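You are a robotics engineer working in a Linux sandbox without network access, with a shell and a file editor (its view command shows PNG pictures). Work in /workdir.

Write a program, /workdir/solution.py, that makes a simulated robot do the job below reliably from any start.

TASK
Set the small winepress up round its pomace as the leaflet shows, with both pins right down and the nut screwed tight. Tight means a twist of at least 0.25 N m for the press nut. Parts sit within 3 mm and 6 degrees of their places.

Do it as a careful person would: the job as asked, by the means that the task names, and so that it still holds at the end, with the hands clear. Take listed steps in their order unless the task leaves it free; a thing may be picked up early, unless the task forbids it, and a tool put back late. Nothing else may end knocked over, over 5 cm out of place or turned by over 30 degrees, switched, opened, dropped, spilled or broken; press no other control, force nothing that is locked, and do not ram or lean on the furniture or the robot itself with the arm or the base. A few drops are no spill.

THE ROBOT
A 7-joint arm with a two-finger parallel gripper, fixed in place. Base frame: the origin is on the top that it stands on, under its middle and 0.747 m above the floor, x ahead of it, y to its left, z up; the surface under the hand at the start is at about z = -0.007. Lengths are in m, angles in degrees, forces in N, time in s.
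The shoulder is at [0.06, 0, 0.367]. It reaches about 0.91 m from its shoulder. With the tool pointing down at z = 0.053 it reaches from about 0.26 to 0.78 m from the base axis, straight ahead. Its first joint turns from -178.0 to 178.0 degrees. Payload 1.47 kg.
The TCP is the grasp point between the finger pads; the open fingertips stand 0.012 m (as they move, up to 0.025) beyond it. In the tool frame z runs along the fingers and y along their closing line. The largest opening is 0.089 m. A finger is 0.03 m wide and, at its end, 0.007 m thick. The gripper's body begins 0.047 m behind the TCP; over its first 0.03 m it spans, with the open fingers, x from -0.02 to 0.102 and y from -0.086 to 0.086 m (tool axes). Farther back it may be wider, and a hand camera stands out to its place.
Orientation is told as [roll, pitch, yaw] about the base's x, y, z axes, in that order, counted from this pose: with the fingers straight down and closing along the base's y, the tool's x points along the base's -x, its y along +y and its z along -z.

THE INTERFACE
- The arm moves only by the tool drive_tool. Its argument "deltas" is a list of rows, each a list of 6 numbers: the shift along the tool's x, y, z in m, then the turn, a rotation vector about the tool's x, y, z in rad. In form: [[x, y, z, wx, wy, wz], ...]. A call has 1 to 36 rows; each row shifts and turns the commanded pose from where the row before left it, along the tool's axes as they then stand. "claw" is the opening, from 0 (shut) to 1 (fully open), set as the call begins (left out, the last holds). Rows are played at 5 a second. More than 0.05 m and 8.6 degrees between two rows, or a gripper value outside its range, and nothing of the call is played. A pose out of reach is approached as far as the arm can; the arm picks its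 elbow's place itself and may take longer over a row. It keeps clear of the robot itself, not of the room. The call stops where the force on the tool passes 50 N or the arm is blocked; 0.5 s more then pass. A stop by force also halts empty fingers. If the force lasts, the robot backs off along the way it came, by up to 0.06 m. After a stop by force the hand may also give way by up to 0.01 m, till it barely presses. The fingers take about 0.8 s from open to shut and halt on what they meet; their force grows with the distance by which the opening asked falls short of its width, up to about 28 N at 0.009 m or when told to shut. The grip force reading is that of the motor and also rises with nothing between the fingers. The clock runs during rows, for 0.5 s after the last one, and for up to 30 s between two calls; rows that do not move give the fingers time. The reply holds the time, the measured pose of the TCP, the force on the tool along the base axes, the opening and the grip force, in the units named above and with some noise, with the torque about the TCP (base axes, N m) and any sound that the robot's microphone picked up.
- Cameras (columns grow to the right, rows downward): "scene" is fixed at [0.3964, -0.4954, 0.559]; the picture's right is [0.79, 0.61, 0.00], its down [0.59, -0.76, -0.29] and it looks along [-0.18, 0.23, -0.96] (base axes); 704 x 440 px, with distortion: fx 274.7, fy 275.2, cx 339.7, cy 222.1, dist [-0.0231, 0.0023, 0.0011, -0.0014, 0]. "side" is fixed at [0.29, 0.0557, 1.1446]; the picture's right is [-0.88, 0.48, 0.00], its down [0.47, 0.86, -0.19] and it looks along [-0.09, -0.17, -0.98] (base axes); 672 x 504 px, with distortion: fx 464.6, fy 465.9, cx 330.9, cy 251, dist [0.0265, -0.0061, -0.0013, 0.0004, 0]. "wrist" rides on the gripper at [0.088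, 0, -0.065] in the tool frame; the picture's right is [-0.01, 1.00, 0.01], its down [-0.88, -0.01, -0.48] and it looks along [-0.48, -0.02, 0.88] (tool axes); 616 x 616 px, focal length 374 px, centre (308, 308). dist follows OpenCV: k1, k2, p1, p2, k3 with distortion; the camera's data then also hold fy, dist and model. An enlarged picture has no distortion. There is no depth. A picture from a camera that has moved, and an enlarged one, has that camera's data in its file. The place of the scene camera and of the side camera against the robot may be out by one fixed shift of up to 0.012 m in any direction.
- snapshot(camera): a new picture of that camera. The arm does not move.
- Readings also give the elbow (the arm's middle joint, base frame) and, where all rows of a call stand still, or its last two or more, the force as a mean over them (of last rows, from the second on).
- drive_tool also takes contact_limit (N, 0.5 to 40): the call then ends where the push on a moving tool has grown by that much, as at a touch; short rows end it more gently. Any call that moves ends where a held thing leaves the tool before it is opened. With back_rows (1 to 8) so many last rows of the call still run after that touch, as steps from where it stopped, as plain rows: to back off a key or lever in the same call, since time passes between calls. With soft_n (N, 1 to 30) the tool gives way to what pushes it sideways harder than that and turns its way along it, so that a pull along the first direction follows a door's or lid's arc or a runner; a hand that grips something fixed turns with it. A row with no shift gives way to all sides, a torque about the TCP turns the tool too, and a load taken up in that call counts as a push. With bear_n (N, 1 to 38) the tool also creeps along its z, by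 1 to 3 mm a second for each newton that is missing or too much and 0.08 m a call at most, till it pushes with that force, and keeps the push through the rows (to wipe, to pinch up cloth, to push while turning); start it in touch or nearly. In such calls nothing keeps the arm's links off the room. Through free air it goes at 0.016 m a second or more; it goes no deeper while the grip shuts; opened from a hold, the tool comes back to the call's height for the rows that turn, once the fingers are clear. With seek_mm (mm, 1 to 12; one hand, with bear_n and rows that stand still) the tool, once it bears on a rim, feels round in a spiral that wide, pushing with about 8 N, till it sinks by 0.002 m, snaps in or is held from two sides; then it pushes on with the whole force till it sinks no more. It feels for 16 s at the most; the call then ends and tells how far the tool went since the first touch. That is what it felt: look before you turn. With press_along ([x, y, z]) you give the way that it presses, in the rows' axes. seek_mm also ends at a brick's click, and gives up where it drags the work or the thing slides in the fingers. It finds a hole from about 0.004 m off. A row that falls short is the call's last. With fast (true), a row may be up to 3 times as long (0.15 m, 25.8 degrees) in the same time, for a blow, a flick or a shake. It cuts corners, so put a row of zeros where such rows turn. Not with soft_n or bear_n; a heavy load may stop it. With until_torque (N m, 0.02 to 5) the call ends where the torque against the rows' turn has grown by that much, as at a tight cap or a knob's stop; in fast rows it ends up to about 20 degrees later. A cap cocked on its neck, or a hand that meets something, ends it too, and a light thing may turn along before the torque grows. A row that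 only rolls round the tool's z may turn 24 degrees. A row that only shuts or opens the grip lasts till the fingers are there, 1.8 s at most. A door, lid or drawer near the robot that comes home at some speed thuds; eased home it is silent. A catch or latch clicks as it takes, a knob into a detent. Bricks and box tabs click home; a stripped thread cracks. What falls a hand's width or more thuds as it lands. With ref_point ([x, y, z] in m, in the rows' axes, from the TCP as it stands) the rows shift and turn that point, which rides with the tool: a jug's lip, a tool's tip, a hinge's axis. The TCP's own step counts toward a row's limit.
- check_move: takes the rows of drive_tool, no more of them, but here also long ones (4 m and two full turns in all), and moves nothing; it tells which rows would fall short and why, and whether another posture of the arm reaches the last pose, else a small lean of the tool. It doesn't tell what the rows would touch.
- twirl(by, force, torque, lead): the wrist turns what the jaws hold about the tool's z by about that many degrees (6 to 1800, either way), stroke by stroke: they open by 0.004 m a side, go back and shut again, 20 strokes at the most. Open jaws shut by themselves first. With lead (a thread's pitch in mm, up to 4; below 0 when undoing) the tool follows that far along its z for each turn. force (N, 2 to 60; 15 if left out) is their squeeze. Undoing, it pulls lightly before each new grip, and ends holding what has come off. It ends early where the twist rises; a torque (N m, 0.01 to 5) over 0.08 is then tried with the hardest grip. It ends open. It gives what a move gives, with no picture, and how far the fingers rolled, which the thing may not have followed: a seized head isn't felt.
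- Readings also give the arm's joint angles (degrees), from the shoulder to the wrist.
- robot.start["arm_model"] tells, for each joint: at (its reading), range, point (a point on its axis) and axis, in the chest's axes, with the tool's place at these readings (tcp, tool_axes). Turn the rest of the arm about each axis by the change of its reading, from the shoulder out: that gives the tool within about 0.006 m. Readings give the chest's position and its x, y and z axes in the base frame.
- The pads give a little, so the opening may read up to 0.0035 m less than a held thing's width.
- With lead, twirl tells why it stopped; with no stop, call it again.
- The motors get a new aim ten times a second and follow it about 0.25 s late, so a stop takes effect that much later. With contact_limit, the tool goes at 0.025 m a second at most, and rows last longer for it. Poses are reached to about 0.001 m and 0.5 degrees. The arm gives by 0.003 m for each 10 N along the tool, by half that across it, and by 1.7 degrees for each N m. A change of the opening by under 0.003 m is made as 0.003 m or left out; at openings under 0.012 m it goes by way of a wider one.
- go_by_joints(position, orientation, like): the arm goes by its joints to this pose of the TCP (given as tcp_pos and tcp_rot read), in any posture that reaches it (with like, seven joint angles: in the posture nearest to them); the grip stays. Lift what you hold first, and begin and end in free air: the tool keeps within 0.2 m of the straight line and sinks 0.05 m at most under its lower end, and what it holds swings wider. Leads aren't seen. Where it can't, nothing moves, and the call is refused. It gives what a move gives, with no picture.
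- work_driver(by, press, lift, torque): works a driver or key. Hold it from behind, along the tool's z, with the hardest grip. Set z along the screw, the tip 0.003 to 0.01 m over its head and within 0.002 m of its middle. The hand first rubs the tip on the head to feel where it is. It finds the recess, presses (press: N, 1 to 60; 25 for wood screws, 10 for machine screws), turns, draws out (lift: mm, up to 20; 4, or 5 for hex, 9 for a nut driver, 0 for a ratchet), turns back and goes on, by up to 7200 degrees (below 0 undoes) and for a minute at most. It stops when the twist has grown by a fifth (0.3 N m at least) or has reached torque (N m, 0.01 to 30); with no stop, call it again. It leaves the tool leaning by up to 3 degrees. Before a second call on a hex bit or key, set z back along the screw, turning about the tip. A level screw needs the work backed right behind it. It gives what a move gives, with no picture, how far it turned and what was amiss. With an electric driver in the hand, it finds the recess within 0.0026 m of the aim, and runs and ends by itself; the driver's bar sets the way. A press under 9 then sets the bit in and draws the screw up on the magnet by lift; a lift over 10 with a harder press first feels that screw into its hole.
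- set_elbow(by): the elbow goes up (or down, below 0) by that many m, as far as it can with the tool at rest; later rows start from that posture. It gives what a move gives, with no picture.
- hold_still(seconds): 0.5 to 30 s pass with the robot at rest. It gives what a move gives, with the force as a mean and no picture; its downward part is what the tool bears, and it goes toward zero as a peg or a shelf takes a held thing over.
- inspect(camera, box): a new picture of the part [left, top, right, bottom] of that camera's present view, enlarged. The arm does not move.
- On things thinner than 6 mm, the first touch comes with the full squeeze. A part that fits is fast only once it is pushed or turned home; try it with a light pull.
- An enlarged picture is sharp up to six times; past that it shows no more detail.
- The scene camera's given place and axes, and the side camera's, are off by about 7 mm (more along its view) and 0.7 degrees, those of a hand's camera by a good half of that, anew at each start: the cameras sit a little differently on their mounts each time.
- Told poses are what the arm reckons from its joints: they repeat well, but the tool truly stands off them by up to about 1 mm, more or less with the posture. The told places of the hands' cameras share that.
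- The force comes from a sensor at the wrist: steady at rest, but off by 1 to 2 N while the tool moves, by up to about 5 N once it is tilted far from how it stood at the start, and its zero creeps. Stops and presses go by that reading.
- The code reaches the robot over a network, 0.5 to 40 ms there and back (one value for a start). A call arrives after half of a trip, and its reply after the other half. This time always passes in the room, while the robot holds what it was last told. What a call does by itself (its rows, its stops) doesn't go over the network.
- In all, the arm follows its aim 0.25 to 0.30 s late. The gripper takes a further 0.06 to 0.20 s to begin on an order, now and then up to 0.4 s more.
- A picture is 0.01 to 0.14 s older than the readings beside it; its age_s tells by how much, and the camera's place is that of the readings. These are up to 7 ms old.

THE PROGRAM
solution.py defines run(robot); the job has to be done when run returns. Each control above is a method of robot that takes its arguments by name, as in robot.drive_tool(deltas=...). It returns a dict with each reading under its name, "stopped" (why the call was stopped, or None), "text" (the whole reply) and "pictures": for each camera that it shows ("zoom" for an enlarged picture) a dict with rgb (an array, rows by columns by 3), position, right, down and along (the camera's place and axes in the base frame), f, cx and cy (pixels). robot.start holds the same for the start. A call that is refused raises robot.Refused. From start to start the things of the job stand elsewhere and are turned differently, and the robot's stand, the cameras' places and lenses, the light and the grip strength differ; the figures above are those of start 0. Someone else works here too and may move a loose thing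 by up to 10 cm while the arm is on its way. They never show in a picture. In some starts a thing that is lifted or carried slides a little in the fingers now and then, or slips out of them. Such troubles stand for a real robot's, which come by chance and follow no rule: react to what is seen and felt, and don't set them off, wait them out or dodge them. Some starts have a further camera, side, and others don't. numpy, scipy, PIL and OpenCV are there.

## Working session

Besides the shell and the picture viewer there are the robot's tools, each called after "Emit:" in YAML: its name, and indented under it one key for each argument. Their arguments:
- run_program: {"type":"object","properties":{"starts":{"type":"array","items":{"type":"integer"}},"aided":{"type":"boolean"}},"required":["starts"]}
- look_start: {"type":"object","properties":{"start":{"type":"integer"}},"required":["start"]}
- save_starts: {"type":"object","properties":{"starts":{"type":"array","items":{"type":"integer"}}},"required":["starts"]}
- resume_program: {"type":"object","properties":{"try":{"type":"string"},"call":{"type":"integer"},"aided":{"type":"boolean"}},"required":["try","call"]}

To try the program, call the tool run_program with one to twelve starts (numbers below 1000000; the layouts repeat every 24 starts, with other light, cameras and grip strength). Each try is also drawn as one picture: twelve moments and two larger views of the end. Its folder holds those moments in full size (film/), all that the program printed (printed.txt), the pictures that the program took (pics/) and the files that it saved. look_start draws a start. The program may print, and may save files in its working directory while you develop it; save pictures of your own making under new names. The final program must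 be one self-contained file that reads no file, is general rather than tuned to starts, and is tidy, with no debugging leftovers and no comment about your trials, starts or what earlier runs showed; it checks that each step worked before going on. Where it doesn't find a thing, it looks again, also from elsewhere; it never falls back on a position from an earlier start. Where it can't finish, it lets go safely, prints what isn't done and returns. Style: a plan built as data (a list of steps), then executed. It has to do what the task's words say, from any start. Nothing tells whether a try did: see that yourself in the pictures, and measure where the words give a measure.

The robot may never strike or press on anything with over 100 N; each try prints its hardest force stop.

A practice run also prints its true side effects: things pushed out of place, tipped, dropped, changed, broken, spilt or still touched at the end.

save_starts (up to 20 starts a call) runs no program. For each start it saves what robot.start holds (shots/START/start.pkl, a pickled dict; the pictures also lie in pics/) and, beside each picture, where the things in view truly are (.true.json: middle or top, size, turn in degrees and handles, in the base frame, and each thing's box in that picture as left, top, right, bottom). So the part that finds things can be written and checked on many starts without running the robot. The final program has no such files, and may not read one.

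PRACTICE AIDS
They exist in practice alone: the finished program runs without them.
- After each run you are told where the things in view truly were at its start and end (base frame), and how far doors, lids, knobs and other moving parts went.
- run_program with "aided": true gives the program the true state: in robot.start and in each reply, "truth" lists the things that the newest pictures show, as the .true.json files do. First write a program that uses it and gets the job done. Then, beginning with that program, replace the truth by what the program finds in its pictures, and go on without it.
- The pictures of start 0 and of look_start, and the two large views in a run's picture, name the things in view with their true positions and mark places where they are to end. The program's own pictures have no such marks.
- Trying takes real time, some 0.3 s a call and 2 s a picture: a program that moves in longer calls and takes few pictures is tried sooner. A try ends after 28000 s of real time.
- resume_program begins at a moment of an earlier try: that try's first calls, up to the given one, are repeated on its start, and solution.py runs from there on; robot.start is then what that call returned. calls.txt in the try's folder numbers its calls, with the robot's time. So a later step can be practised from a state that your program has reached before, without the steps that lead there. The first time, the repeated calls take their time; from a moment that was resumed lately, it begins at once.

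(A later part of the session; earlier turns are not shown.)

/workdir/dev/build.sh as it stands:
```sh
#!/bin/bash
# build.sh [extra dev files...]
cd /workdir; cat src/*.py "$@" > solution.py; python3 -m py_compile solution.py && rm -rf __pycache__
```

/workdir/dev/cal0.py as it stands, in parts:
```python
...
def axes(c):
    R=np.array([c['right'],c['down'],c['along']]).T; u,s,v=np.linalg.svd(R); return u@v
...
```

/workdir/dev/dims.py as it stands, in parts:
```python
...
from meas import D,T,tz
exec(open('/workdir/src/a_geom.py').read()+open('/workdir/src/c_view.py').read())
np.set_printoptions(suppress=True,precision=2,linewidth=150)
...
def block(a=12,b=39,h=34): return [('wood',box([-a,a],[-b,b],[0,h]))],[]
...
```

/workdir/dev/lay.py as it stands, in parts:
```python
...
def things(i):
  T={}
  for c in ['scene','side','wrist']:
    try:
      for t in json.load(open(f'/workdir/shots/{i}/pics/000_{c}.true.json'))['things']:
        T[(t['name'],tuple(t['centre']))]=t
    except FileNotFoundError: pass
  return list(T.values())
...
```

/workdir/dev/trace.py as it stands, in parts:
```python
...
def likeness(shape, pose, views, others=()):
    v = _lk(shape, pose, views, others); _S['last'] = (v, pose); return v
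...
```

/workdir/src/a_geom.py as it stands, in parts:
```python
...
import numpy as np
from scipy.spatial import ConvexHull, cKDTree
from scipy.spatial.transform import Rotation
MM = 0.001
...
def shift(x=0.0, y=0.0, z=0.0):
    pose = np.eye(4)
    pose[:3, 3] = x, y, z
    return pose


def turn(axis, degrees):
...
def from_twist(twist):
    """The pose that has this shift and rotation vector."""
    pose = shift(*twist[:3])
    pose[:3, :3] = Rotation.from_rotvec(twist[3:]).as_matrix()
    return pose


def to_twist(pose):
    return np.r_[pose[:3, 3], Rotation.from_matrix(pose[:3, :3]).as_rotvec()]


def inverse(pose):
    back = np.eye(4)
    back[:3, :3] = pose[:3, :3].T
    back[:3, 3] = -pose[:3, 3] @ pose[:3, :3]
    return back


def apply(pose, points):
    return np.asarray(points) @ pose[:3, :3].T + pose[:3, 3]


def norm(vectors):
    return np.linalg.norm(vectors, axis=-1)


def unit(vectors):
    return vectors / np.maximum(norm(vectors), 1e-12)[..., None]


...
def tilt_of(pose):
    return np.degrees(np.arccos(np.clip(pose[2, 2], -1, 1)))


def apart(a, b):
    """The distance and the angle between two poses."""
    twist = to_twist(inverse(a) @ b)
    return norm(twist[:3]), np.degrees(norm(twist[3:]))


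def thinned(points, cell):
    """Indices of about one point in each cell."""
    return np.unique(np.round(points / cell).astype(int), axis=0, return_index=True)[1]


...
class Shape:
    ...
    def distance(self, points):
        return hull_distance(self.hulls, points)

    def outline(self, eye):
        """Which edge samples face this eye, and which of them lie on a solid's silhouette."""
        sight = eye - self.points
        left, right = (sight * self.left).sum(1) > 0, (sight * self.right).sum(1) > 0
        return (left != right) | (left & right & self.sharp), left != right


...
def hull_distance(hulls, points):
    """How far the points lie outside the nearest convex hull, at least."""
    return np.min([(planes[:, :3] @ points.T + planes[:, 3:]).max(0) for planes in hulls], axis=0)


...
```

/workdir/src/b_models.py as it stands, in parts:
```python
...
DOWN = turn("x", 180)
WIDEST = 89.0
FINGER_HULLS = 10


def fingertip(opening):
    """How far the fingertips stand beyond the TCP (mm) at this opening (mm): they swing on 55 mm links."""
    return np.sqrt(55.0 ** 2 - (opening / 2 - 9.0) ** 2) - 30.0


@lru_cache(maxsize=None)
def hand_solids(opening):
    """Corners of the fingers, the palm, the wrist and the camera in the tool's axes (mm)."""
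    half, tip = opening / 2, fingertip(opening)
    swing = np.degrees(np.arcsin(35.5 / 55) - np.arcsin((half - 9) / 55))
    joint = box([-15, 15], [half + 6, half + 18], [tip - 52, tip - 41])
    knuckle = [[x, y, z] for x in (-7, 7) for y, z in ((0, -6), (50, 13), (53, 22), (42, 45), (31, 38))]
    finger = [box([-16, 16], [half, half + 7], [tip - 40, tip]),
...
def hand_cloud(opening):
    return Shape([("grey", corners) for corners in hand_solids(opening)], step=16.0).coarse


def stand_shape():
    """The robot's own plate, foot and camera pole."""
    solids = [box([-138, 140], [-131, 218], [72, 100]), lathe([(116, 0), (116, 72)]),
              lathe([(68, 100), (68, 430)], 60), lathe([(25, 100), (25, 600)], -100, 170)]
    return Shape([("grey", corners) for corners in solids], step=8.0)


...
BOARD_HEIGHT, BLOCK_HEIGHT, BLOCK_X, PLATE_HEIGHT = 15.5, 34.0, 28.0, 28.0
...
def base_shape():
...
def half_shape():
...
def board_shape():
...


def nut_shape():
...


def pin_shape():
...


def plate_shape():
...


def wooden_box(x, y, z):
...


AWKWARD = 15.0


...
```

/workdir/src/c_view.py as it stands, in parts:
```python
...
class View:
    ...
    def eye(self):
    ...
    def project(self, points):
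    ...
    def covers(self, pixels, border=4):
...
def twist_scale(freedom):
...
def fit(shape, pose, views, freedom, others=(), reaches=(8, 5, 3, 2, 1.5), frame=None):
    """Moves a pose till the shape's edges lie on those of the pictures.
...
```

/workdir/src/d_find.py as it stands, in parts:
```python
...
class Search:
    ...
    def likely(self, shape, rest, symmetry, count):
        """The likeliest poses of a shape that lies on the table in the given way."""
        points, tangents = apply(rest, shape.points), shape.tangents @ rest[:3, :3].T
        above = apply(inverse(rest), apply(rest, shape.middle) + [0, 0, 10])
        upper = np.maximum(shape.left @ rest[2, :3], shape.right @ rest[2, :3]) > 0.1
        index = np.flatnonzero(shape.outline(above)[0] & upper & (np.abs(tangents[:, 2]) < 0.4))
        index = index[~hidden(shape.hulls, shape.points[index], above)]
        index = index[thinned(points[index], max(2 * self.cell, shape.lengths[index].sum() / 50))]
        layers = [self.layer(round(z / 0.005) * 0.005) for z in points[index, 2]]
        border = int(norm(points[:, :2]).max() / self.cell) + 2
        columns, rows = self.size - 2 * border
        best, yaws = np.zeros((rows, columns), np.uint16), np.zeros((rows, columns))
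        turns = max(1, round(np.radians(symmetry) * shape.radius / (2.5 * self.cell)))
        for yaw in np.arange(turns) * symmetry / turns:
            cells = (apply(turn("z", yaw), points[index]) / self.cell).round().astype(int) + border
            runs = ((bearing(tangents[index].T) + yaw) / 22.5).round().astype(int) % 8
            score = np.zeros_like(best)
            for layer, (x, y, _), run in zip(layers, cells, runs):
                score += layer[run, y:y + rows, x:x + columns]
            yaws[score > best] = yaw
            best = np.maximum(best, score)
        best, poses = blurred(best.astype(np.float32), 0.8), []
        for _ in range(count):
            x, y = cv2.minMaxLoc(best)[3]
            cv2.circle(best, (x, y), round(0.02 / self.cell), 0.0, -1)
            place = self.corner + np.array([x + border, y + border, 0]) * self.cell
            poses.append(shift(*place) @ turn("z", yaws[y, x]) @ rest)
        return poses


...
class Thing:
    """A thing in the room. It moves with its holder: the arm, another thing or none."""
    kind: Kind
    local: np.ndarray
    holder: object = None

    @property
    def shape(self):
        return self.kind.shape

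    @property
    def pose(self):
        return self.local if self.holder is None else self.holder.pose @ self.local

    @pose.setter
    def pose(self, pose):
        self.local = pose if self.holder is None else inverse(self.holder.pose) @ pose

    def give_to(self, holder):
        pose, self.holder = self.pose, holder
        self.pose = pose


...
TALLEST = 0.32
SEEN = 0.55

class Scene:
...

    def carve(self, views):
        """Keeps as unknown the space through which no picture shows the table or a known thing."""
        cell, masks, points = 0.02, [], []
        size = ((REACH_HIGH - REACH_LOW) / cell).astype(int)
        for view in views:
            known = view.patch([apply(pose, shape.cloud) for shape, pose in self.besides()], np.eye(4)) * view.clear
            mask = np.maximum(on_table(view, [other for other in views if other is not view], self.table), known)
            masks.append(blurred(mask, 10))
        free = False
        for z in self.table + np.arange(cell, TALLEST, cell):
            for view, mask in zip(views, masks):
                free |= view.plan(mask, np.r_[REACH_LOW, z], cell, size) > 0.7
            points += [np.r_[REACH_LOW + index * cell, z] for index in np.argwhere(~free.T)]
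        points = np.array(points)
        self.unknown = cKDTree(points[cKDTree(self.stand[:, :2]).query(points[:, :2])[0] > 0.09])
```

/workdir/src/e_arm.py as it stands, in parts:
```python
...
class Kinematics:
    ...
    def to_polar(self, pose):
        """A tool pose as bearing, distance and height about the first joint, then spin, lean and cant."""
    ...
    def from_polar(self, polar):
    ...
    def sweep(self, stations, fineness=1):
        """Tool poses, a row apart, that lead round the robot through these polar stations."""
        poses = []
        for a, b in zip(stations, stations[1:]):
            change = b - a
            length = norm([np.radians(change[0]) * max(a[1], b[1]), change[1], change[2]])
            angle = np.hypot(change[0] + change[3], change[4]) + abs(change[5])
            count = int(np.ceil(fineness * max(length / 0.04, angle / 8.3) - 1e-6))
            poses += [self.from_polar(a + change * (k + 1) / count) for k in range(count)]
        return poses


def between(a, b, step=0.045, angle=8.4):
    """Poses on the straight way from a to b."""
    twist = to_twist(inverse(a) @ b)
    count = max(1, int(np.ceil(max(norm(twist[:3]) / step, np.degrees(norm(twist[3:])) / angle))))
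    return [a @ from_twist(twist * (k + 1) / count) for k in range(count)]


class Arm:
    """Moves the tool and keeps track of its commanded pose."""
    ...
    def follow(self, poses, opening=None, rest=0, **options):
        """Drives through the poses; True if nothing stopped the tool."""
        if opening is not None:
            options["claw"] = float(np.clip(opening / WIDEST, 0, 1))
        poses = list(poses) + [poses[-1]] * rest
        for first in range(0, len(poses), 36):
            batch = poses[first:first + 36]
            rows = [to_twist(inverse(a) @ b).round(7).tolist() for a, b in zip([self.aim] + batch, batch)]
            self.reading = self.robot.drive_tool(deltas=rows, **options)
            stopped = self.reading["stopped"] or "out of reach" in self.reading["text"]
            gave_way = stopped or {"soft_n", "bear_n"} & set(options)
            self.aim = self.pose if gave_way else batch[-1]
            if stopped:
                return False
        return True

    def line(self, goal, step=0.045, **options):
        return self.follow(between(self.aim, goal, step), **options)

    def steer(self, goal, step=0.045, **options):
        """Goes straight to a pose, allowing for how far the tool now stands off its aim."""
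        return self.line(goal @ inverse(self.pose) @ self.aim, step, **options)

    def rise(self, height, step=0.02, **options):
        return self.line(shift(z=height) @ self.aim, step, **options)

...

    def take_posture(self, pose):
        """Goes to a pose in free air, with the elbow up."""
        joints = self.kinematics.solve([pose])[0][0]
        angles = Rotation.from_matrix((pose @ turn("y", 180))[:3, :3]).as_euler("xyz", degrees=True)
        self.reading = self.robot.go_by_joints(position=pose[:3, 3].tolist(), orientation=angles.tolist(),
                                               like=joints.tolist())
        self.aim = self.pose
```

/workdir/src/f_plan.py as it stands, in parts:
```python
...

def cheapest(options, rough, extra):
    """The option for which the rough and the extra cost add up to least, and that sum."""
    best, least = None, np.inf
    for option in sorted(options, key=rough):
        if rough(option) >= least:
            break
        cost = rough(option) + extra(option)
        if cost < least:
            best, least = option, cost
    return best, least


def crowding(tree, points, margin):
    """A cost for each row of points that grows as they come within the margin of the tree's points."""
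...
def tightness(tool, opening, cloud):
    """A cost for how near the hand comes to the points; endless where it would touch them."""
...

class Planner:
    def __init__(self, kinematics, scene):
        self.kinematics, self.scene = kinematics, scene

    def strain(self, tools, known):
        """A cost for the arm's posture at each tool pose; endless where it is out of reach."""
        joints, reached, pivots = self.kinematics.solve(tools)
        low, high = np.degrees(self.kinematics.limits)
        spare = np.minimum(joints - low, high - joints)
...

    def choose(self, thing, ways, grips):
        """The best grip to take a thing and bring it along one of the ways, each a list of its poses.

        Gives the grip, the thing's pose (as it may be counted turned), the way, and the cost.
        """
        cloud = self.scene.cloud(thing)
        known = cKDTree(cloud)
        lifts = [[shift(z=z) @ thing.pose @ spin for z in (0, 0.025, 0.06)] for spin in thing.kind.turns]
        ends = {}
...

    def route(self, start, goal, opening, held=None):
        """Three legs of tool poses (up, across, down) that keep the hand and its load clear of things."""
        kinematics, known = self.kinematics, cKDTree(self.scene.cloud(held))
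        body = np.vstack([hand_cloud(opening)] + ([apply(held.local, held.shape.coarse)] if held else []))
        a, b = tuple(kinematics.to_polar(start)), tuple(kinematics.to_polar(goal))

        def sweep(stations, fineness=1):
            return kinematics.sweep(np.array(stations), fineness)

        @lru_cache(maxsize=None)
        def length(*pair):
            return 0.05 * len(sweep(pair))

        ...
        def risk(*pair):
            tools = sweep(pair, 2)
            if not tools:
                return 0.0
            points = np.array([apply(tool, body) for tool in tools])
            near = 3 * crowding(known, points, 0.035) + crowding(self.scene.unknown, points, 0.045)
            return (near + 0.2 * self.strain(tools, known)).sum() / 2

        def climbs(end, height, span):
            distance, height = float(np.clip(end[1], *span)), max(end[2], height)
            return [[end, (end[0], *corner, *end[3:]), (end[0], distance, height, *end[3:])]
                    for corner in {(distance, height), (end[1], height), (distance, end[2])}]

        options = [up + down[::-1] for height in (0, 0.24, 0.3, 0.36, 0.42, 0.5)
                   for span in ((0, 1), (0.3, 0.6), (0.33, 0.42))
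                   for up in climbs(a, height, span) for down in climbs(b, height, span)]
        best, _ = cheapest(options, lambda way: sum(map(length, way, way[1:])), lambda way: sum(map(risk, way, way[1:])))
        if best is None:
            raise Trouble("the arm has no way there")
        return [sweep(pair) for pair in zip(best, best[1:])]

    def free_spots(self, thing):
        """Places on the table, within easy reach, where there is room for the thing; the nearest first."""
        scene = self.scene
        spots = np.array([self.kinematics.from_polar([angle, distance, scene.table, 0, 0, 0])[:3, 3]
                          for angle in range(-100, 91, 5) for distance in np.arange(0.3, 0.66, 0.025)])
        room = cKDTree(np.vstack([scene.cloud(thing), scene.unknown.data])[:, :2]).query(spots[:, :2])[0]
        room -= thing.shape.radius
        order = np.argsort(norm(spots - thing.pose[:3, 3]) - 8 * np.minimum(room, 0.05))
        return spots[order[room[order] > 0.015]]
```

View /workdir/runs/015_start21/film.png

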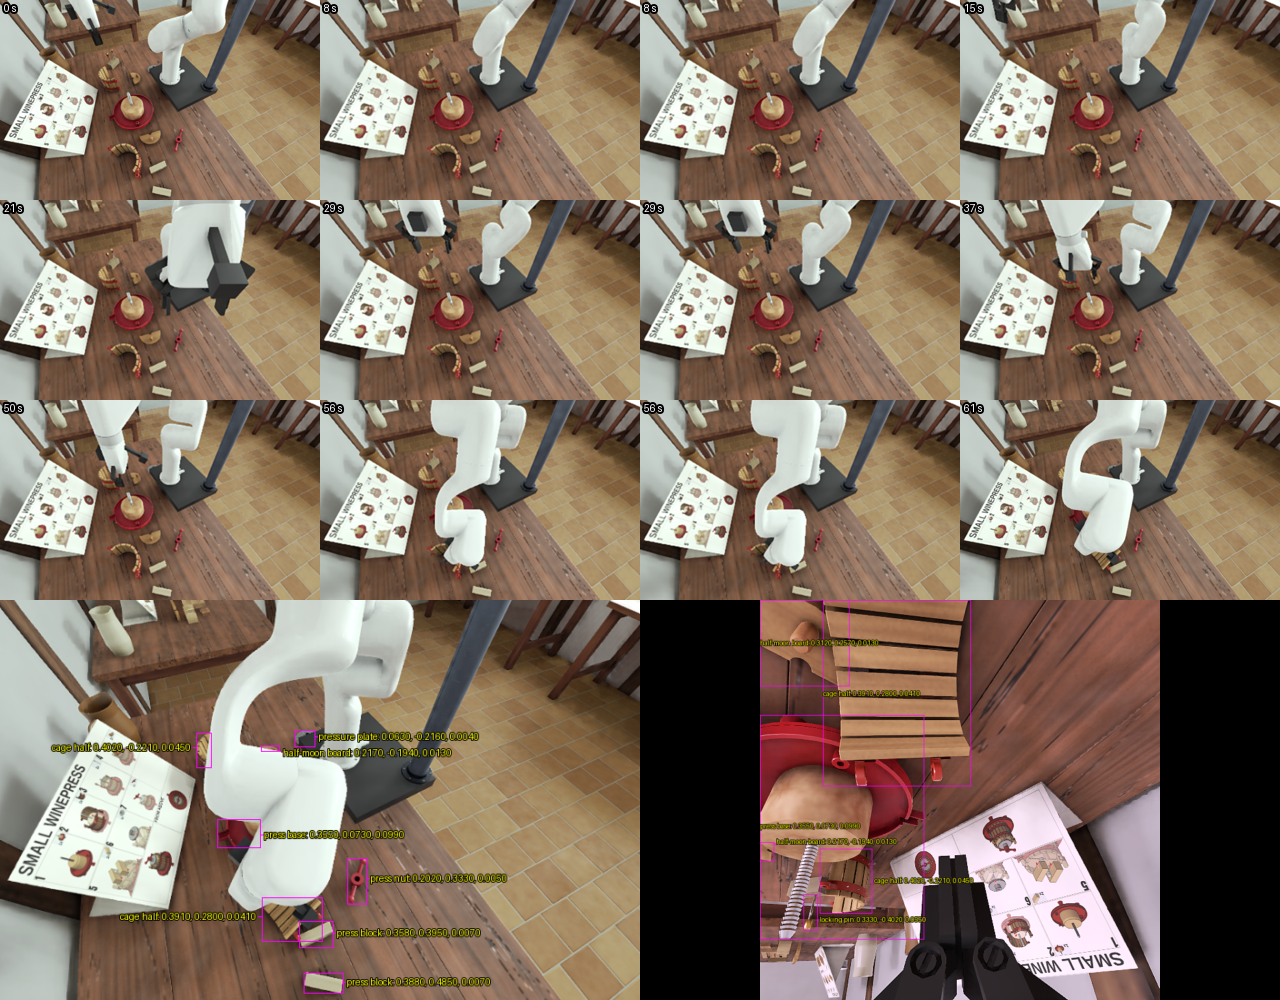

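```bash
cd /workdir && cat > dev/t7.py <<'EOF'

def run(robot):
    arm=Arm(robot); K=arm.kinematics; L=open('log.txt','w')
    np.set_printoptions(suppress=True,precision=2,linewidth=170,floatmode='fixed')
    arm.rise(0.08)
    def err():
        t=to_twist(inverse(arm.aim)@arm.pose); return np.r_[t[:3]*1000,np.degrees(t[3:])]
    def series(tag,f,n=12,show=0):
        E=[]
        for k in range(n): f(k); E.append(err())
        E=np.array(E); print(tag,'mean',E.mean(0),'sd',E.std(0),'dsd',np.diff(E,axis=0).std(0)/2**.5,file=L)
        if show: print(E[:show],file=L)
    series('zero1',lambda k:arm.follow([arm.aim]),show=4)
    series('down2',lambda k:arm.rise(-.002),show=6)
    series('up2',lambda k:arm.rise(.002))
    series('down.2',lambda k:arm.rise(-.0002))
    series('down2rest4',lambda k:arm.rise(-.002,rest=4))
    series('up2cl',lambda k:arm.rise(.002,contact_limit=5))
    series('down2slow',lambda k:arm.rise(-.002,.0004))
    series('updown',lambda k:(arm.rise(.02),arm.rise(-.02)))
    series('x1',lambda k:arm.line(arm.aim@shift(.001)))
    series('-x1',lambda k:arm.line(arm.aim@shift(-.001)))
    def hs(k): arm.reading=robot.hold_still(seconds=1)
    series('hold',hs,6)
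    L.close()
EOF
dev/build.sh dev/t7.py
```

```text
(no output)
```

Emit:
run_program:
  starts: [0]
  aided: true

```text
start 0: the program ran to its end; ended at 133 s after 139 calls; force stops 0; side effects: none; picture: runs/016_start0/film.png
truly, at the start (base frame, m): press base middle [0.287, -0.289, 0.102], turned -113.0 degrees; cage half middle [0.396, -0.005, 0.048], turned -97.0 degrees; cage half middle [0.296, -0.518, 0.048], turned 80.0 degrees; locking pin middle [0.208, -0.658, 0.058], turned -140.0 degrees; locking pin middle [0.241, -0.696, 0.058], turned -141.0 degrees; half-moon board middle [0.278, -0.067, 0.016], turned -95.0 degrees; press block middle [0.509, 0.072, 0.01], turned 16.0 degrees; half-moon board middle [0.26, 0.059, 0.016], turned 158.0 degrees; press block middle [0.301, 0.266, 0.01], turned 32.0 degrees; pressure plate middle [-0.004, -0.359, 0.007], turned 171.0 degrees; press nut middle [0.056, -0.479, 0.008], turned -6.0 degrees; pin block middle [0.225, -0.678, 0.013], turned -50.0 degrees; leaflet middle [0.519, -0.356, 0.126], turned -95.0 degrees
truly, at the end (base frame, m): press base middle [0.287, -0.289, 0.102], turned -113.0 degrees; cage half middle [0.396, -0.005, 0.048], turned -97.0 degrees; cage half middle [0.296, -0.518, 0.048], turned 80.0 degrees; locking pin middle [0.208, -0.658, 0.058], turned -140.0 degrees; locking pin middle [0.241, -0.696, 0.058], turned -141.0 degrees; half-moon board middle [0.278, -0.067, 0.016], turned -95.0 degrees; press block middle [0.509, 0.072, 0.01], turned 16.0 degrees; half-moon board middle [0.26, 0.059, 0.016], turned 158.0 degrees; press block middle [0.301, 0.266, 0.01], turned 32.0 degrees; pressure plate middle [-0.004, -0.359, 0.007],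 turned 171.0 degrees; press nut middle [0.056, -0.479, 0.008], turned -6.0 degrees; pin block middle [0.225, -0.678, 0.013], turned -50.0 degrees
```

```bash
cd /workdir && cat runs/016_start0/log.txt
```

```text
zero1 mean [0.10 0.48 0.45 0.00 0.00 0.00] sd [0.00 0.04 0.05 0.00 0.00 0.00] dsd [0.00 0.04 0.06 0.00 0.00 0.00]
[[0.10 0.40 0.40 0.00 0.00 0.00]
 [0.10 0.50 0.50 0.00 0.00 0.00]
 [0.10 0.50 0.40 0.00 0.00 0.00]
 [0.10 0.40 0.40 0.00 0.00 0.00]]
down2 mean [ 0.11  0.13  0.10  0.01  0.00 -0.00] sd [0.08 0.14 0.33 0.03 0.00 0.00] dsd [0.08 0.13 0.37 0.03 0.00 0.00]
[[ 0.20  0.40  0.80  0.00  0.00  0.00]
 [ 0.10  0.00 -0.20  0.00  0.00  0.00]
 [ 0.10  0.10  0.40  0.00  0.00  0.00]
 [ 0.10  0.10 -0.40  0.00  0.00  0.00]
 [ 0.20  0.10 -0.10  0.10  0.00 -0.00]
 [ 0.10 -0.10  0.30  0.00  0.00  0.00]]
up2 mean [-0.02  0.08 -0.06  0.07  0.00 -0.00] sd [0.08 0.09 0.31 0.05 0.00 0.00] dsd [0.09 0.08 0.30 0.05 0.00 0.00]
down.2 mean [ 0.01  0.11 -0.01  0.00  0.00  0.00] sd [0.09 0.10 0.31 0.00 0.00 0.00] dsd [0.06 0.07 0.29 0.00 0.00 0.00]
down2rest4 mean [-0.07 -0.02  0.23  0.00  0.00  0.00] sd [0.13 0.10 0.13 0.00 0.00 0.00] dsd [0.09 0.09 0.09 0.00 0.00 0.00]
up2cl mean [-0.17 -0.02  0.13  0.06  0.00 -0.00] sd [0.09 0.15 0.35 0.05 0.00 0.00] dsd [0.09 0.14 0.28 0.04 0.00 0.00]
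down2slow mean [ 0.13  0.06 -1.44  0.00  0.00  0.00] sd [0.39 0.28 0.68 0.00 0.00 0.00] dsd [0.18 0.17 0.44 0.00 0.00 0.00]
updown mean [ 0.22 -0.12 -2.38  0.00  0.00  0.00] sd [0.22 0.20 0.24 0.00 0.00 0.00] dsd [0.19 0.24 0.27 0.00 0.00 0.00]
x1 mean [ 0.11 -0.08 -2.01  0.00  0.00  0.00] sd [0.38 0.28 0.15 0.00 0.00 0.00] dsd [0.37 0.37 0.09 0.00 0.00 0.00]
-x1 mean [ 0.15  0.10 -2.63 -0.00  0.00 -0.03] sd [0.40 0.22 0.29 0.00 0.00 0.04] dsd [0.44 0.21 0.22 0.00 0.00 0.03]
hold mean [-0.30  0.10 -2.60  0.00  0.00  0.00] sd [0.00 0.00 0.00 0.00 0.00 0.00] dsd [0.00 0.00 0.00 0.00 0.00 0.00]
```

```bash
cd /workdir
cp -r src dev/src_v1 && python3 - <<'EOF'
s=open('src/a_geom.py').read()
s=s.replace("from scipy.spatial import Conv","from scipy.sparse.csgraph import dijkstra\nfrom scipy.spatial import Conv")
s=s.replace('''    def outline(self, eye):''','''    def laid(self, tilt):
        """The pose in which the shape, so tilted, stands on the level z = 0 with its middle over the origin."""
        return shift(*-apply(tilt, self.middle)[:2], -apply(tilt, self.cloud)[:, 2].min()) @ tilt

    def outline(self, eye):''')
open('src/a_geom.py','w').write(s)

s=open('src/b_models.py').read()
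s=s[:s.index("\nAWKWARD = 15.0")]+'''# ---------------------------------------------------------------- how the parts are held

@dataclass(eq=False)
class Grip:
    """A way to hold a part: the tool's pose in the part's axes, the pinched point in the tool's, the width (mm)."""
    tool: np.ndarray
    anchor: np.ndarray
    width: int
    cost: float

    @property
    def opening(self):
        return min(self.width + 10, int(WIDEST))


def pinches(point, width, headings, leans, depth, aside=0.0, cost=0.0, axes=np.eye(4)):
    """Grips on a point of a part, which lies depth from the fingertips and aside of their middle (mm).

    A heading is the side that the camera is on; a lean below zero brings the camera over the part.
    Both are counted from a hand that comes down the z of the given axes.
    """
    anchor = shift(aside * MM, 0, (fingertip(width) - depth) * MM)
    return [Grip(shift(*np.array(point) * MM) @ axes @ turn("z", heading) @ turn("y", lean) @ DOWN @ inverse(anchor),
                 anchor, width, cost + min((lean / 25) ** 2, 4)) for heading in headings for lean in leans]


def half_grips():
    """By the top of a stave, or by an end stave between its lugs."""
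    grips = []
    for angle in range(30, 151, 20):
        stave, headings, cost = turn("z", angle), (angle - 90, angle + 90), abs(angle - 90) / 15
        for lean in (-35, -26, -18, 18, 26, 35):
            grips += pinches(apply(stave, [65.8, 0, 101]), 12, headings, [lean], 10, lean / 10, cost + lean / 100)
        for lean in (-52, 52):
            grips += pinches(apply(stave, [65.8, 0, 104]), 12, headings, [lean], 10, lean / 6, cost + 2)
    for angle, heading in ((10, -80), (170, -100)):
        for side in (1, -1):
            grips += pinches(apply(turn("z", angle), [66.1, 0, 57]), 8, [heading + 90 - 90 * side],
                             (55 * side, 70 * side, 110 * side), 1, cost=5)
    return grips


def pin_grips():
    """By the head: from above, or across it with a corner of the pads where the pin lies flat."""
    grips = (pinches((0, 0, 108), 16, [0], (0, -8, 8), 9, aside=-5)
             + pinches((0, 0, 112), 16, [0], (-35, -28, -20, 0, 20, 30), 3.5, cost=0.6)
             + pinches((0, 0, 110), 16, [0], (-35, -28, -20, -10), 7, aside=6, cost=0.4))
    for lean, depth, aside in ((32, 5, 13), (45, 3.7, 12.3), (58, 3, 11), (72, 2.7, 7.5), (87, 5, 0), (105, 2.7, -6)):
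        grips += [grip for side in (1, -1) for grip in pinches((0, 0, 107.5), 16, [0], [side * lean], depth, -side * aside, 2)]
    return grips


def board_grips():
    """By the knob, or by the faces where the board has fallen over."""
    headings, leans = range(0, 360, 15), (-55, -40, -30, -20, -10, 0, 10, 20, 30, 40)
    grips = pinches((0, 38, 36), 15, headings, leans, 7) + pinches((0, 38, 40), 15, headings, leans, 2, cost=1.5)
    for angle in (15, 40, 140, 165):
        rim = turn("z", angle - 90)
        grips += pinches(apply(rim, [0, 49, 7.7]), 15, (0, 180), (-25, 0, 25), 5, cost=6, axes=rim @ turn("x", -90))
    return grips


def block_grips():
    """By the ends or by the sides; the steep ones serve to turn the block over."""
    leans = (-35, -25, -15, -8, 0, 8, 15, 25, 35)
    return (pinches((0, 0, 28), 78, [0], leans, 4) + pinches((0, 0, 30), 78, [0], leans, 2, cost=0.7)
            + pinches((0, 0, 23), 24, [90], leans, 9, cost=0.3)
            + pinches((0, 0, 17), 78, [0], (-60, -45, -30, 30, 45, 60), -4, cost=2)
            + pinches((0, 24, 22), 24, [90], (0, 30, 45, 60), 4, cost=2)
            + pinches((0, -24, 22), 24, [90], (0, -30, -45, -60), 4, cost=2)
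            + pinches((3, 0, 17), 34, [90], (-35, -15, 0, 25), 2, cost=3, axes=turn("y", 90)))


def plate_grips():
    """By the hub, or across the rim where the plate lies on its hub."""
    return (pinches((0, 0, 19), 31, [0], (0, -8, 8), 9) + pinches((0, 0, 21), 31, [0], (-35, -25, -15, 15, 25, 35), 5)
            + pinches((0, 0, 23), 31, [0], [-55], 3, cost=2))


def nut_grips():
    """By the hub. Only the first grip serves for screwing; the others bring the nut within its reach."""
    return (pinches((0, 0, 17), 31, [0], [0], 10)
            + pinches((0, 0, 19), 31, (0, -22, 22), (-45, -35, -25, -15, 15, 25, 35), 7)
            + pinches((0, 0, 8), 31, [0], (-145, -130, -115, 115, 130, 145), 4, cost=2))


@dataclass(eq=False)
class Kind:
    """A sort of thing. It looks the same after a turn by its symmetry; 0 stands for any turn.

    tumbles are the tilts in which it may come to rest, other than upright.
    """
    name: str
    shape: Shape
    count: int
    symmetry: int
    grips: list = field(default_factory=list)
    tumbles: list = field(default_factory=list)
    reversible: bool = False

    @cached_property
    def turns(self):
        """The turns that leave the thing as it looks."""
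        over = shift(z=2 * self.shape.middle[2]) @ turn("y", 180)
        return [turn("z", angle) @ side for side in [np.eye(4), over][:1 + self.reversible]
                for angle in range(0, 360, self.symmetry or 15)]

    @cached_property
    def rests(self):
        return [np.eye(4)] + [turn(axis, angle) for axis, angle in self.tumbles]

    @cached_property
    def slants(self):
        """Tilts all round, some twenty degrees apart."""
        return [turn("y", tilt) @ turn("z", side) for tilt in range(0, 101 if self.reversible else 181, 20)
                for side in np.linspace(0, self.symmetry, 2 + int(self.symmetry * np.sin(np.radians(tilt)) / 24))[:-1]]


BASE = Kind("press base", base_shape(), 1, 360)
HALF = Kind("cage half", half_shape(), 2, 360, half_grips(), [("x", -90), ("x", 90), ("x", 180)])
PIN = Kind("pin", pin_shape(), 2, 0, pin_grips(), [("y", 87)])
PIN_BLOCK = Kind("pin block", wooden_box(90, 40, 40), 1, 180)
BOARD = Kind("board", board_shape(), 2, 360, board_grips(), [("x", 137), ("x", 90)])
BLOCK = Kind("block", wooden_box(24, 78, BLOCK_HEIGHT), 2, 180, block_grips(), [("y", 90), ("x", 90)], True)
PLATE = Kind("plate", plate_shape(), 1, 0, plate_grips(), [("x", 180)])
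NUT = Kind("nut", nut_shape(), 1, 180, nut_grips(), [("x", 171), ("x", 90)])
'''
open('src/b_models.py','w').write(s)

s=open('src/e_arm.py').read()
old=s[s.index("        for first in range(0, len(poses), 36):"):s.index("    def line(self")]
new='''        for first in range(0, len(poses), 36):
            rows, aim = [], self.aim
            for pose in poses[first:first + 36]:
                row = to_twist(inverse(aim) @ pose)
                rows.append([*row[:3].round(4).tolist(), *row[3:].round(3).tolist()])
                aim = aim @ from_twist(rows[-1])
            self.reading = self.robot.drive_tool(deltas=rows, **options)
            stopped = self.reading["stopped"] or "out of reach" in self.reading["text"]
            self.aim = self.pose if stopped or "bear_n" in options else aim
            if stopped:
                return False
        return True

'''
s=s.replace(old,new)
old=s[s.index("    def steer(self"):s.index("    def rise(self")]
s=s.replace(old,'''    def trim(self):
        """Counts further moves from where the tool has come to rest."""
        self.aim = shift(*(self.pose - self.aim)[:3, 3]) @ self.aim

''')
s=s.replace('''    def take_posture(self''','''    def lift_elbow(self):
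        if abs(self.reading["joint angles"][2]) > 20:
            self.reading = self.robot.set_elbow(by=0.2)

    def take_posture(self''')
open('src/e_arm.py','w').write(s.rstrip()+'\n')

s=open('src/d_find.py').read()
s=s.replace('''"""The likeliest poses of a shape that lies on the table in the given way."""''','''"""The likeliest poses, with their scores, of a shape that lies over the table in the given way."""''')
s=s.replace("np.abs(tangents[:, 2]) < 0.4","np.abs(tangents[:, 2]) < 0.7")
s=s.replace('''            x, y = cv2.minMaxLoc(best)[3]
''','''            _, score, _, (x, y) = cv2.minMaxLoc(best)
''').replace('''poses.append(shift(*place) @ turn("z", yaws[y, x]) @ rest)''','''poses.append((score / (len(index) + 8), shift(*place) @ turn("z", yaws[y, x]) @ rest))''')
s=s.replace('''        return poses


@dataclass''','''        return poses

    def best(self, kind, tilts, count, height=0.0):
        """The likeliest poses of a thing at one of these tilts, whose lowest point is at this height."""
        rests = [shift(z=height) @ kind.shape.laid(tilt) for tilt in tilts]
        found = [find for rest in rests for find in self.likely(kind.shape, rest, kind.symmetry, max(2, count // len(rests)))]
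        return [pose for _, pose in sorted(found, key=lambda find: -find[0])[:count]]


@dataclass''')
s=s.replace('''    holder: object = None

    @property
    def shape(self):
        return self.kind.shape
''','''    holder: object = None
    seat: object = None

    @property
    def shape(self):
        return self.kind.shape

    @property
    def middle(self):
        return apply(self.pose, self.shape.middle)
''')
old=s[s.index("SEEN = 0.55"):s.index("    def carve(")]
new='''SEEN, SURE = 0.55, 0.75
STANDING, LEANING, FREE = (4, 4, 0.3, 0.1, 0.1, 3), (3, 3, 0.5, 2, 2, 0.1), (4, 4, 4, 6, 6, 6)


class Scene:
    """What is known of the table: its height, the things on it, and the space that may hold others."""

    def __init__(self):
        self.table = -0.005
        self.things, self.lost = [], []
        self.stand = stand_shape()
        self.unknown = cKDTree(np.empty((0, 3)))

    def all_of(self, kind):
        return [thing for thing in self.things if thing.kind is kind]

    def besides(self, *left_out):
        return [(self.stand, np.eye(4))] + [(thing.shape, thing.pose) for thing in self.things if thing not in left_out]

    def cloud(self, *left_out):
        return np.vstack([apply(pose, shape.cloud) for shape, pose in self.besides(*left_out)])

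    def lose(self, thing):
        thing.give_to(None)
        thing.seat = None
        self.things.remove(thing)
        self.lost.append(thing)

    def measure(self, thing, views, freedom, frame=None, reaches=(10, 7, 5, 3, 2, 1.5)):
        """Brings a thing's pose up to date; False if the pictures do not show it about there."""
        others, best, most = self.besides(thing), None, SEEN
        frame = shift(*thing.middle) if frame is None else frame
        nudges = 2 * np.diag(twist_scale(freedom))[np.array(freedom) > 1]
        for nudge in [np.zeros(6), *nudges, *-nudges]:
            start = frame @ from_twist(nudge)
            pose = fit(thing.shape, start @ inverse(frame) @ thing.pose, views, freedom, others, reaches, start)
            merit = likeness(thing.shape, pose, views, others) - 0.04 * nudge.any()
            if merit > most:
                best, most = pose, merit
            if most > 0.85:
                break
        if best is not None:
            thing.pose = best
        return best is not None

    def guesses(self, thing, search, close):
        """Lists of poses that a lost thing may have, the likelier lists first."""
        kind = thing.kind
        if kind is PIN:
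            yield [block.pose @ shift(x, 0, 0.005) for block in self.all_of(PIN_BLOCK) for x in (-0.025, 0.025)]
        else:
            yield search.best(kind, kind.rests[:1], 6)
        if kind.tumbles:
            yield search.best(kind, kind.rests[1:], 9)
        if kind.tumbles and close:
            yield [shift(z=-fall) @ thing.pose for fall in np.arange(0, thing.pose[2, 3] - self.table, 0.008)]
            for height in (0.0, 0.045, 0.125, 0.02, 0.155, 0.07, 0.1, 0.18):
                yield search.best(kind, kind.slants, 16, height)

    def settle(self, kind, pose, views, close):
        """Fits a guess to the pictures; a thing that nearly lies flat on the table is taken to do so."""
        shape, others = kind.shape, self.besides()
        if close:
            pose = fit(shape, pose, views, FREE, others, (8, 6, 4, 3, 2, 1.5))
            ups = np.array([(rest @ spin)[2, :3] for rest in kind.rests for spin in kind.turns]) @ pose[:3, :3].T
            up, middle = ups[ups[:, 2].argmax()], apply(pose, shape.middle)
            flat = shift(*middle[:2], self.table) @ shape.laid(from_twist([0, 0, 0, up[1], -up[0], 0]) @ pose)
            if up[2] < 0.998 or norm(apply(flat, shape.middle) - middle) > 2.5 * MM:
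                return pose
            pose = flat
        return fit(shape, pose, views, STANDING, others, (6, 4, 3, 2))

    def has_room(self, shape, pose):
        """Whether a shape could lie so: on the table or on a thing, and inside of none."""
        body = apply(pose, shape.cloud)
        gaps = np.min([other.distance(apply(inverse(place), body)) for other, place in self.besides()], axis=0)
        height = body[:, 2].min() - self.table
        return (gaps < MM).mean() < 0.3 and height > -5 * MM and min(height, gaps.min()) < 5 * MM

    def find(self, thing, search, close):
        """Looks for a lost thing in pictures from afar, or in close ones, which show it at any slant too."""
        others, best, most = self.besides(), thing.pose, 0.0
        for guesses in self.guesses(thing, search, close):
            for pose in guesses:
                views = [view for view in search.views if view.covers(view.project(apply(pose, thing.shape.middle)), 10)]
                pose = self.settle(thing.kind, pose, views, close)
                merit = likeness(thing.shape, pose, views, others) if len(views) > close else 0.0
                if merit > most and self.has_room(thing.shape, pose):
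                    best, most = pose, merit
            if most > (SURE if close else SEEN):
                break
        if most > SEEN or not close:
            thing.pose = best
        if most > SEEN:
            self.lost.remove(thing)
            self.things.append(thing)

'''
s=s.replace(old,new)
s=s.replace("for shape, pose in self.besides()], np.eye(4))","for shape, pose in self.besides()[1:]], np.eye(4))").replace("cKDTree(self.stand[:, :2])","cKDTree(self.stand.cloud[:, :2])")
open('src/d_find.py','w').write(s)

s=open('src/f_plan.py').read()
old=s[s.index("    def choose(self"):s.index("    def route(self")]
new='''    def effort(self, grip, way, cloud, known):
        """A cost for moving a thing along a way with a grip, and for drawing the open hand back from its end."""
        tools = [pose @ grip.tool for pose in way[::-1]]
        tools += [tools[0] @ shift(z=-back) for back in (0.02, HOVER)]
        if min(apply(tool, hand_corners(grip.opening))[:, 2].min() for tool in tools) < self.scene.table + 1.5 * MM:
            return np.inf
        tight = 0.0
        for tool in tools:
            tight = max(tight, tightness(tool, grip.opening, cloud))
            if tight == np.inf:
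                return tight
        hands = np.array([apply(tool, hand_cloud(grip.opening)) for tool in tools])
        return tight + crowding(self.scene.unknown, hands, 0.03).max() + self.strain(tools, known).max()

    def choose(self, thing, grips, goals, stops=(), last_grips=None):
        """The first of the cheapest moves that bring a thing along one of the goals, if need be by way of stops.

        Goals and stops are ways: lists of the thing's poses that end where it is set down.
        """
        cloud, spins = self.scene.cloud(thing), thing.kind.turns
        known, ways = cKDTree(cloud), [descent(thing.pose), *goals, *stops]
        ends = np.array([[way[-1] @ spin for spin in spins] for way in ways])
        tools = np.array([ends @ grip.tool for grip in grips])
        usable = np.array([(poses[..., 2, :3] @ hand_corners(grip.opening).T).min(-1) + poses[..., 2, 3] > self.scene.table
                           for grip, poses in zip(grips, tools)])
        usable[[grip not in (last_grips or grips) for grip in grips], 1:1 + len(goals)] = False
        costs, checked = np.full(usable.shape, np.inf), set()
        if usable.any():
            costs[usable] = self.strain(tools[usable], known)
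        handling = np.array([[(HANDLING + grip.cost) / 2] for grip in grips])
        graph = np.zeros((len(ways) + len(grips),) * 2)
        while True:
            graph[len(ways):, :len(ways)] = np.nan_to_num(costs.min(2) + handling, posinf=0)
            totals, before = dijkstra(csr_matrix(graph), directed=False, indices=0, return_predecessors=True)
            path = [1 + totals[1:1 + len(goals)].argmin()]
            if totals[path[0]] == np.inf:
                return None
            while path[0]:
                path.insert(0, before[path[0]])
            pairs = [(max(pair) - len(ways), min(pair)) for pair in zip(path, path[1:])]
            holds = [(grip, way, costs[grip, way].argmin()) for grip, way in pairs]
            if checked.issuperset(holds):
                (grip, _, take), (_, way, put) = holds[:2]
                return Move(thing, grips[grip], spins[take], spins[put], ways[way], totals[path[-1]])
            for grip, way, spin in set(holds) - checked:
                costs[grip, way, spin] = self.effort(grips[grip], [pose @ spins[spin] for pose in ways[way]], cloud, known)
            checked.update(holds)

    def stops(self, thing, tilts, count=2):
        """Ways to set a thing down on free parts of the table, at these tilts."""
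        scene, ways = self.scene, []
        spots = np.array([self.kinematics.from_polar([angle, distance, scene.table, 0, 0, 0])[:3, 3]
                          for angle in range(-100, 91, 5) for distance in np.arange(0.3, 0.66, 0.025)])
        room = cKDTree(np.vstack([scene.cloud(thing), scene.unknown.data])[:, :2]).query(spots[:, :2])[0] - thing.shape.radius
        costs = np.where(room > 0.01, norm(spots - thing.middle) - 6 * np.minimum(room, 0.07), np.inf)
        for _ in range(count):
            spot = spots[costs.argmin()]
            if costs.min() < np.inf:
                ways += [descent(shift(*spot) @ turn("z", yaw) @ thing.shape.laid(tilt))
                         for tilt in tilts for yaw in range(0, 360, 45)]
            costs[norm(spots - spot) < 0.15] = np.inf
        return ways

    def outlook(self, point, start, views, *left_out):
        """A tool pose from which the camera sees a point, from another side than in these pictures."""
        known, polar = cKDTree(self.scene.cloud(*left_out)), self.kinematics.to_polar(shift(*point) @ DOWN)
        sights = [shift(*-(CAMERA + distance * np.array([-0.34, 0, 0.94]))) for distance in (0.3, 0.36, 0.46)]
        tools = np.array([self.kinematics.from_polar([*polar[:3], *angles]) @ sight for sight in sights
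                          for angles in itertools.product(range(-120, 121, 60), range(-50, 11, 15), (-15, 0, 15))])
        rays = np.array([apply(tool, CAMERA) for tool in tools]) - point
        hands = np.array([apply(tool, hand_cloud(int(WIDEST))) for tool in tools])
        costs = self.strain(tools, known) + 8 * (1 - unit(rays)[:, 2]) + 6 * norm(rays)
        costs += [apart(start, tool)[1] / 90 + 9 * (tool[2, 3] < 0.22) for tool in tools]
        for tree in (known, self.scene.unknown):
            costs += 3 * crowding(tree, hands, 0.06) + crowding(tree, point + np.linspace(0.2, 1, 12)[:, None] * rays[:, None], 0.03) / 4
        for view in views:
            costs += 6 * np.maximum(1 - norm(unit(rays) - unit(view.eye - point)) / 0.45, 0)
        return tools[costs.argmin()]

'''
s=s.replace(old,new)
s=s[:s.index("\n    def free_spots")]
s=s.replace('''class Planner:''','''def descent(pose):
    return [shift(z=height) @ pose for height in (0.05, 0.02, 0.0)]


@dataclass(eq=False)
class Move:
    """A thing is taken with a grip and brought along a way; take and put are the turns by which it is counted."""
    thing: Thing
    grip: Grip
    take: np.ndarray
    put: np.ndarray
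    way: list
    cost: float


class Planner:''')
s=s.replace('''def cheapest(''','''HOVER = 0.06
HANDLING = 15.0


def cheapest(''')
s=s.replace('''            return (near + 0.2 * self.strain(tools, known)).sum() / 2
''','''            if held:
                load = points[:, len(hand_cloud(opening)):]
                near += load[..., 2].min(1) * (1 + crowding(ground, load[..., :2], 0.04) / 15)
            return (near + 0.2 * self.strain(tools, known)).sum() / 2
''')
s=s.replace('''        a, b = tuple(kinematics.to_polar(start))''','''        ground = np.vstack([known.data, self.scene.unknown.data])[:, :2]
        ground = cKDTree(ground[thinned(ground, 0.01)])
        a, b = tuple(kinematics.to_polar(start))''')
s=s.replace("(0, 0.24, 0.3, 0.36, 0.42, 0.5)","(0.13, 0.18, 0.24, 0.3, 0.36, 0.42, 0.5)")
s=s.replace('"""Three legs of tool poses (up, across, down) that keep the hand and its load clear of things."""','"""Legs of tool poses (up, across, down) that keep the hand clear of things and its load over the bare table."""')
open('src/f_plan.py','w').write(s)

s=open('src/a_geom.py').read()
s=s.replace("from scipy.sparse.csgraph","from scipy.sparse import csr_matrix\nfrom scipy.sparse.csgraph")
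open('src/a_geom.py','w').write(s)
s=open('src/b_models.py').read()
s=s.replace("FINGER_HULLS = 10\n","FINGER_HULLS = 10\nCAMERA = np.array([0.088, 0.0, -0.065])\n")
s=s.replace('''@lru_cache(maxsize=None)
def hand_hulls''','''@lru_cache(maxsize=None)
def hand_corners(opening):
    return np.vstack(hand_solids(opening)) * MM


@lru_cache(maxsize=None)
def hand_hulls''')
open('src/b_models.py','w').write(s)
EOF
cat > dev/grips.py <<'EOF'
import glob
for _f in sorted(glob.glob('/workdir/src/[a-f]*.py')): exec(compile(open(_f).read(),_f,'exec'))
for K in (HALF,PIN,BOARD,BLOCK,PLATE,NUT):
    bad=[]
    for i,g in enumerate(K.grips):
        d=min(hull_distance(hand_hulls(g.opening),apply(inverse(g.tool@shift(z=-b)),K.shape.cloud)).min() for b in (0,.01,.02,.04))/MM
        if d<1.2: bad.append((i,round(tilt_of(g.tool@DOWN)),round(float(d),1)))
    print(K.name,len(K.grips),len(K.slants),bad)
EOF
OMP_NUM_THREADS=1 python3 dev/grips.py
```

```text
cage half 124 90 [(112, 55, -3.4), (113, 70, 1.1), (115, 55, -3.4), (116, 70, 1.1), (118, 55, 0.4), (120, 110, -2.2), (121, 55, 0.4), (123, 110, -2.2)]
pin 25 10 []
board 504 90 []
block 45 32 []
plate 10 10 []
nut 28 48 []
```

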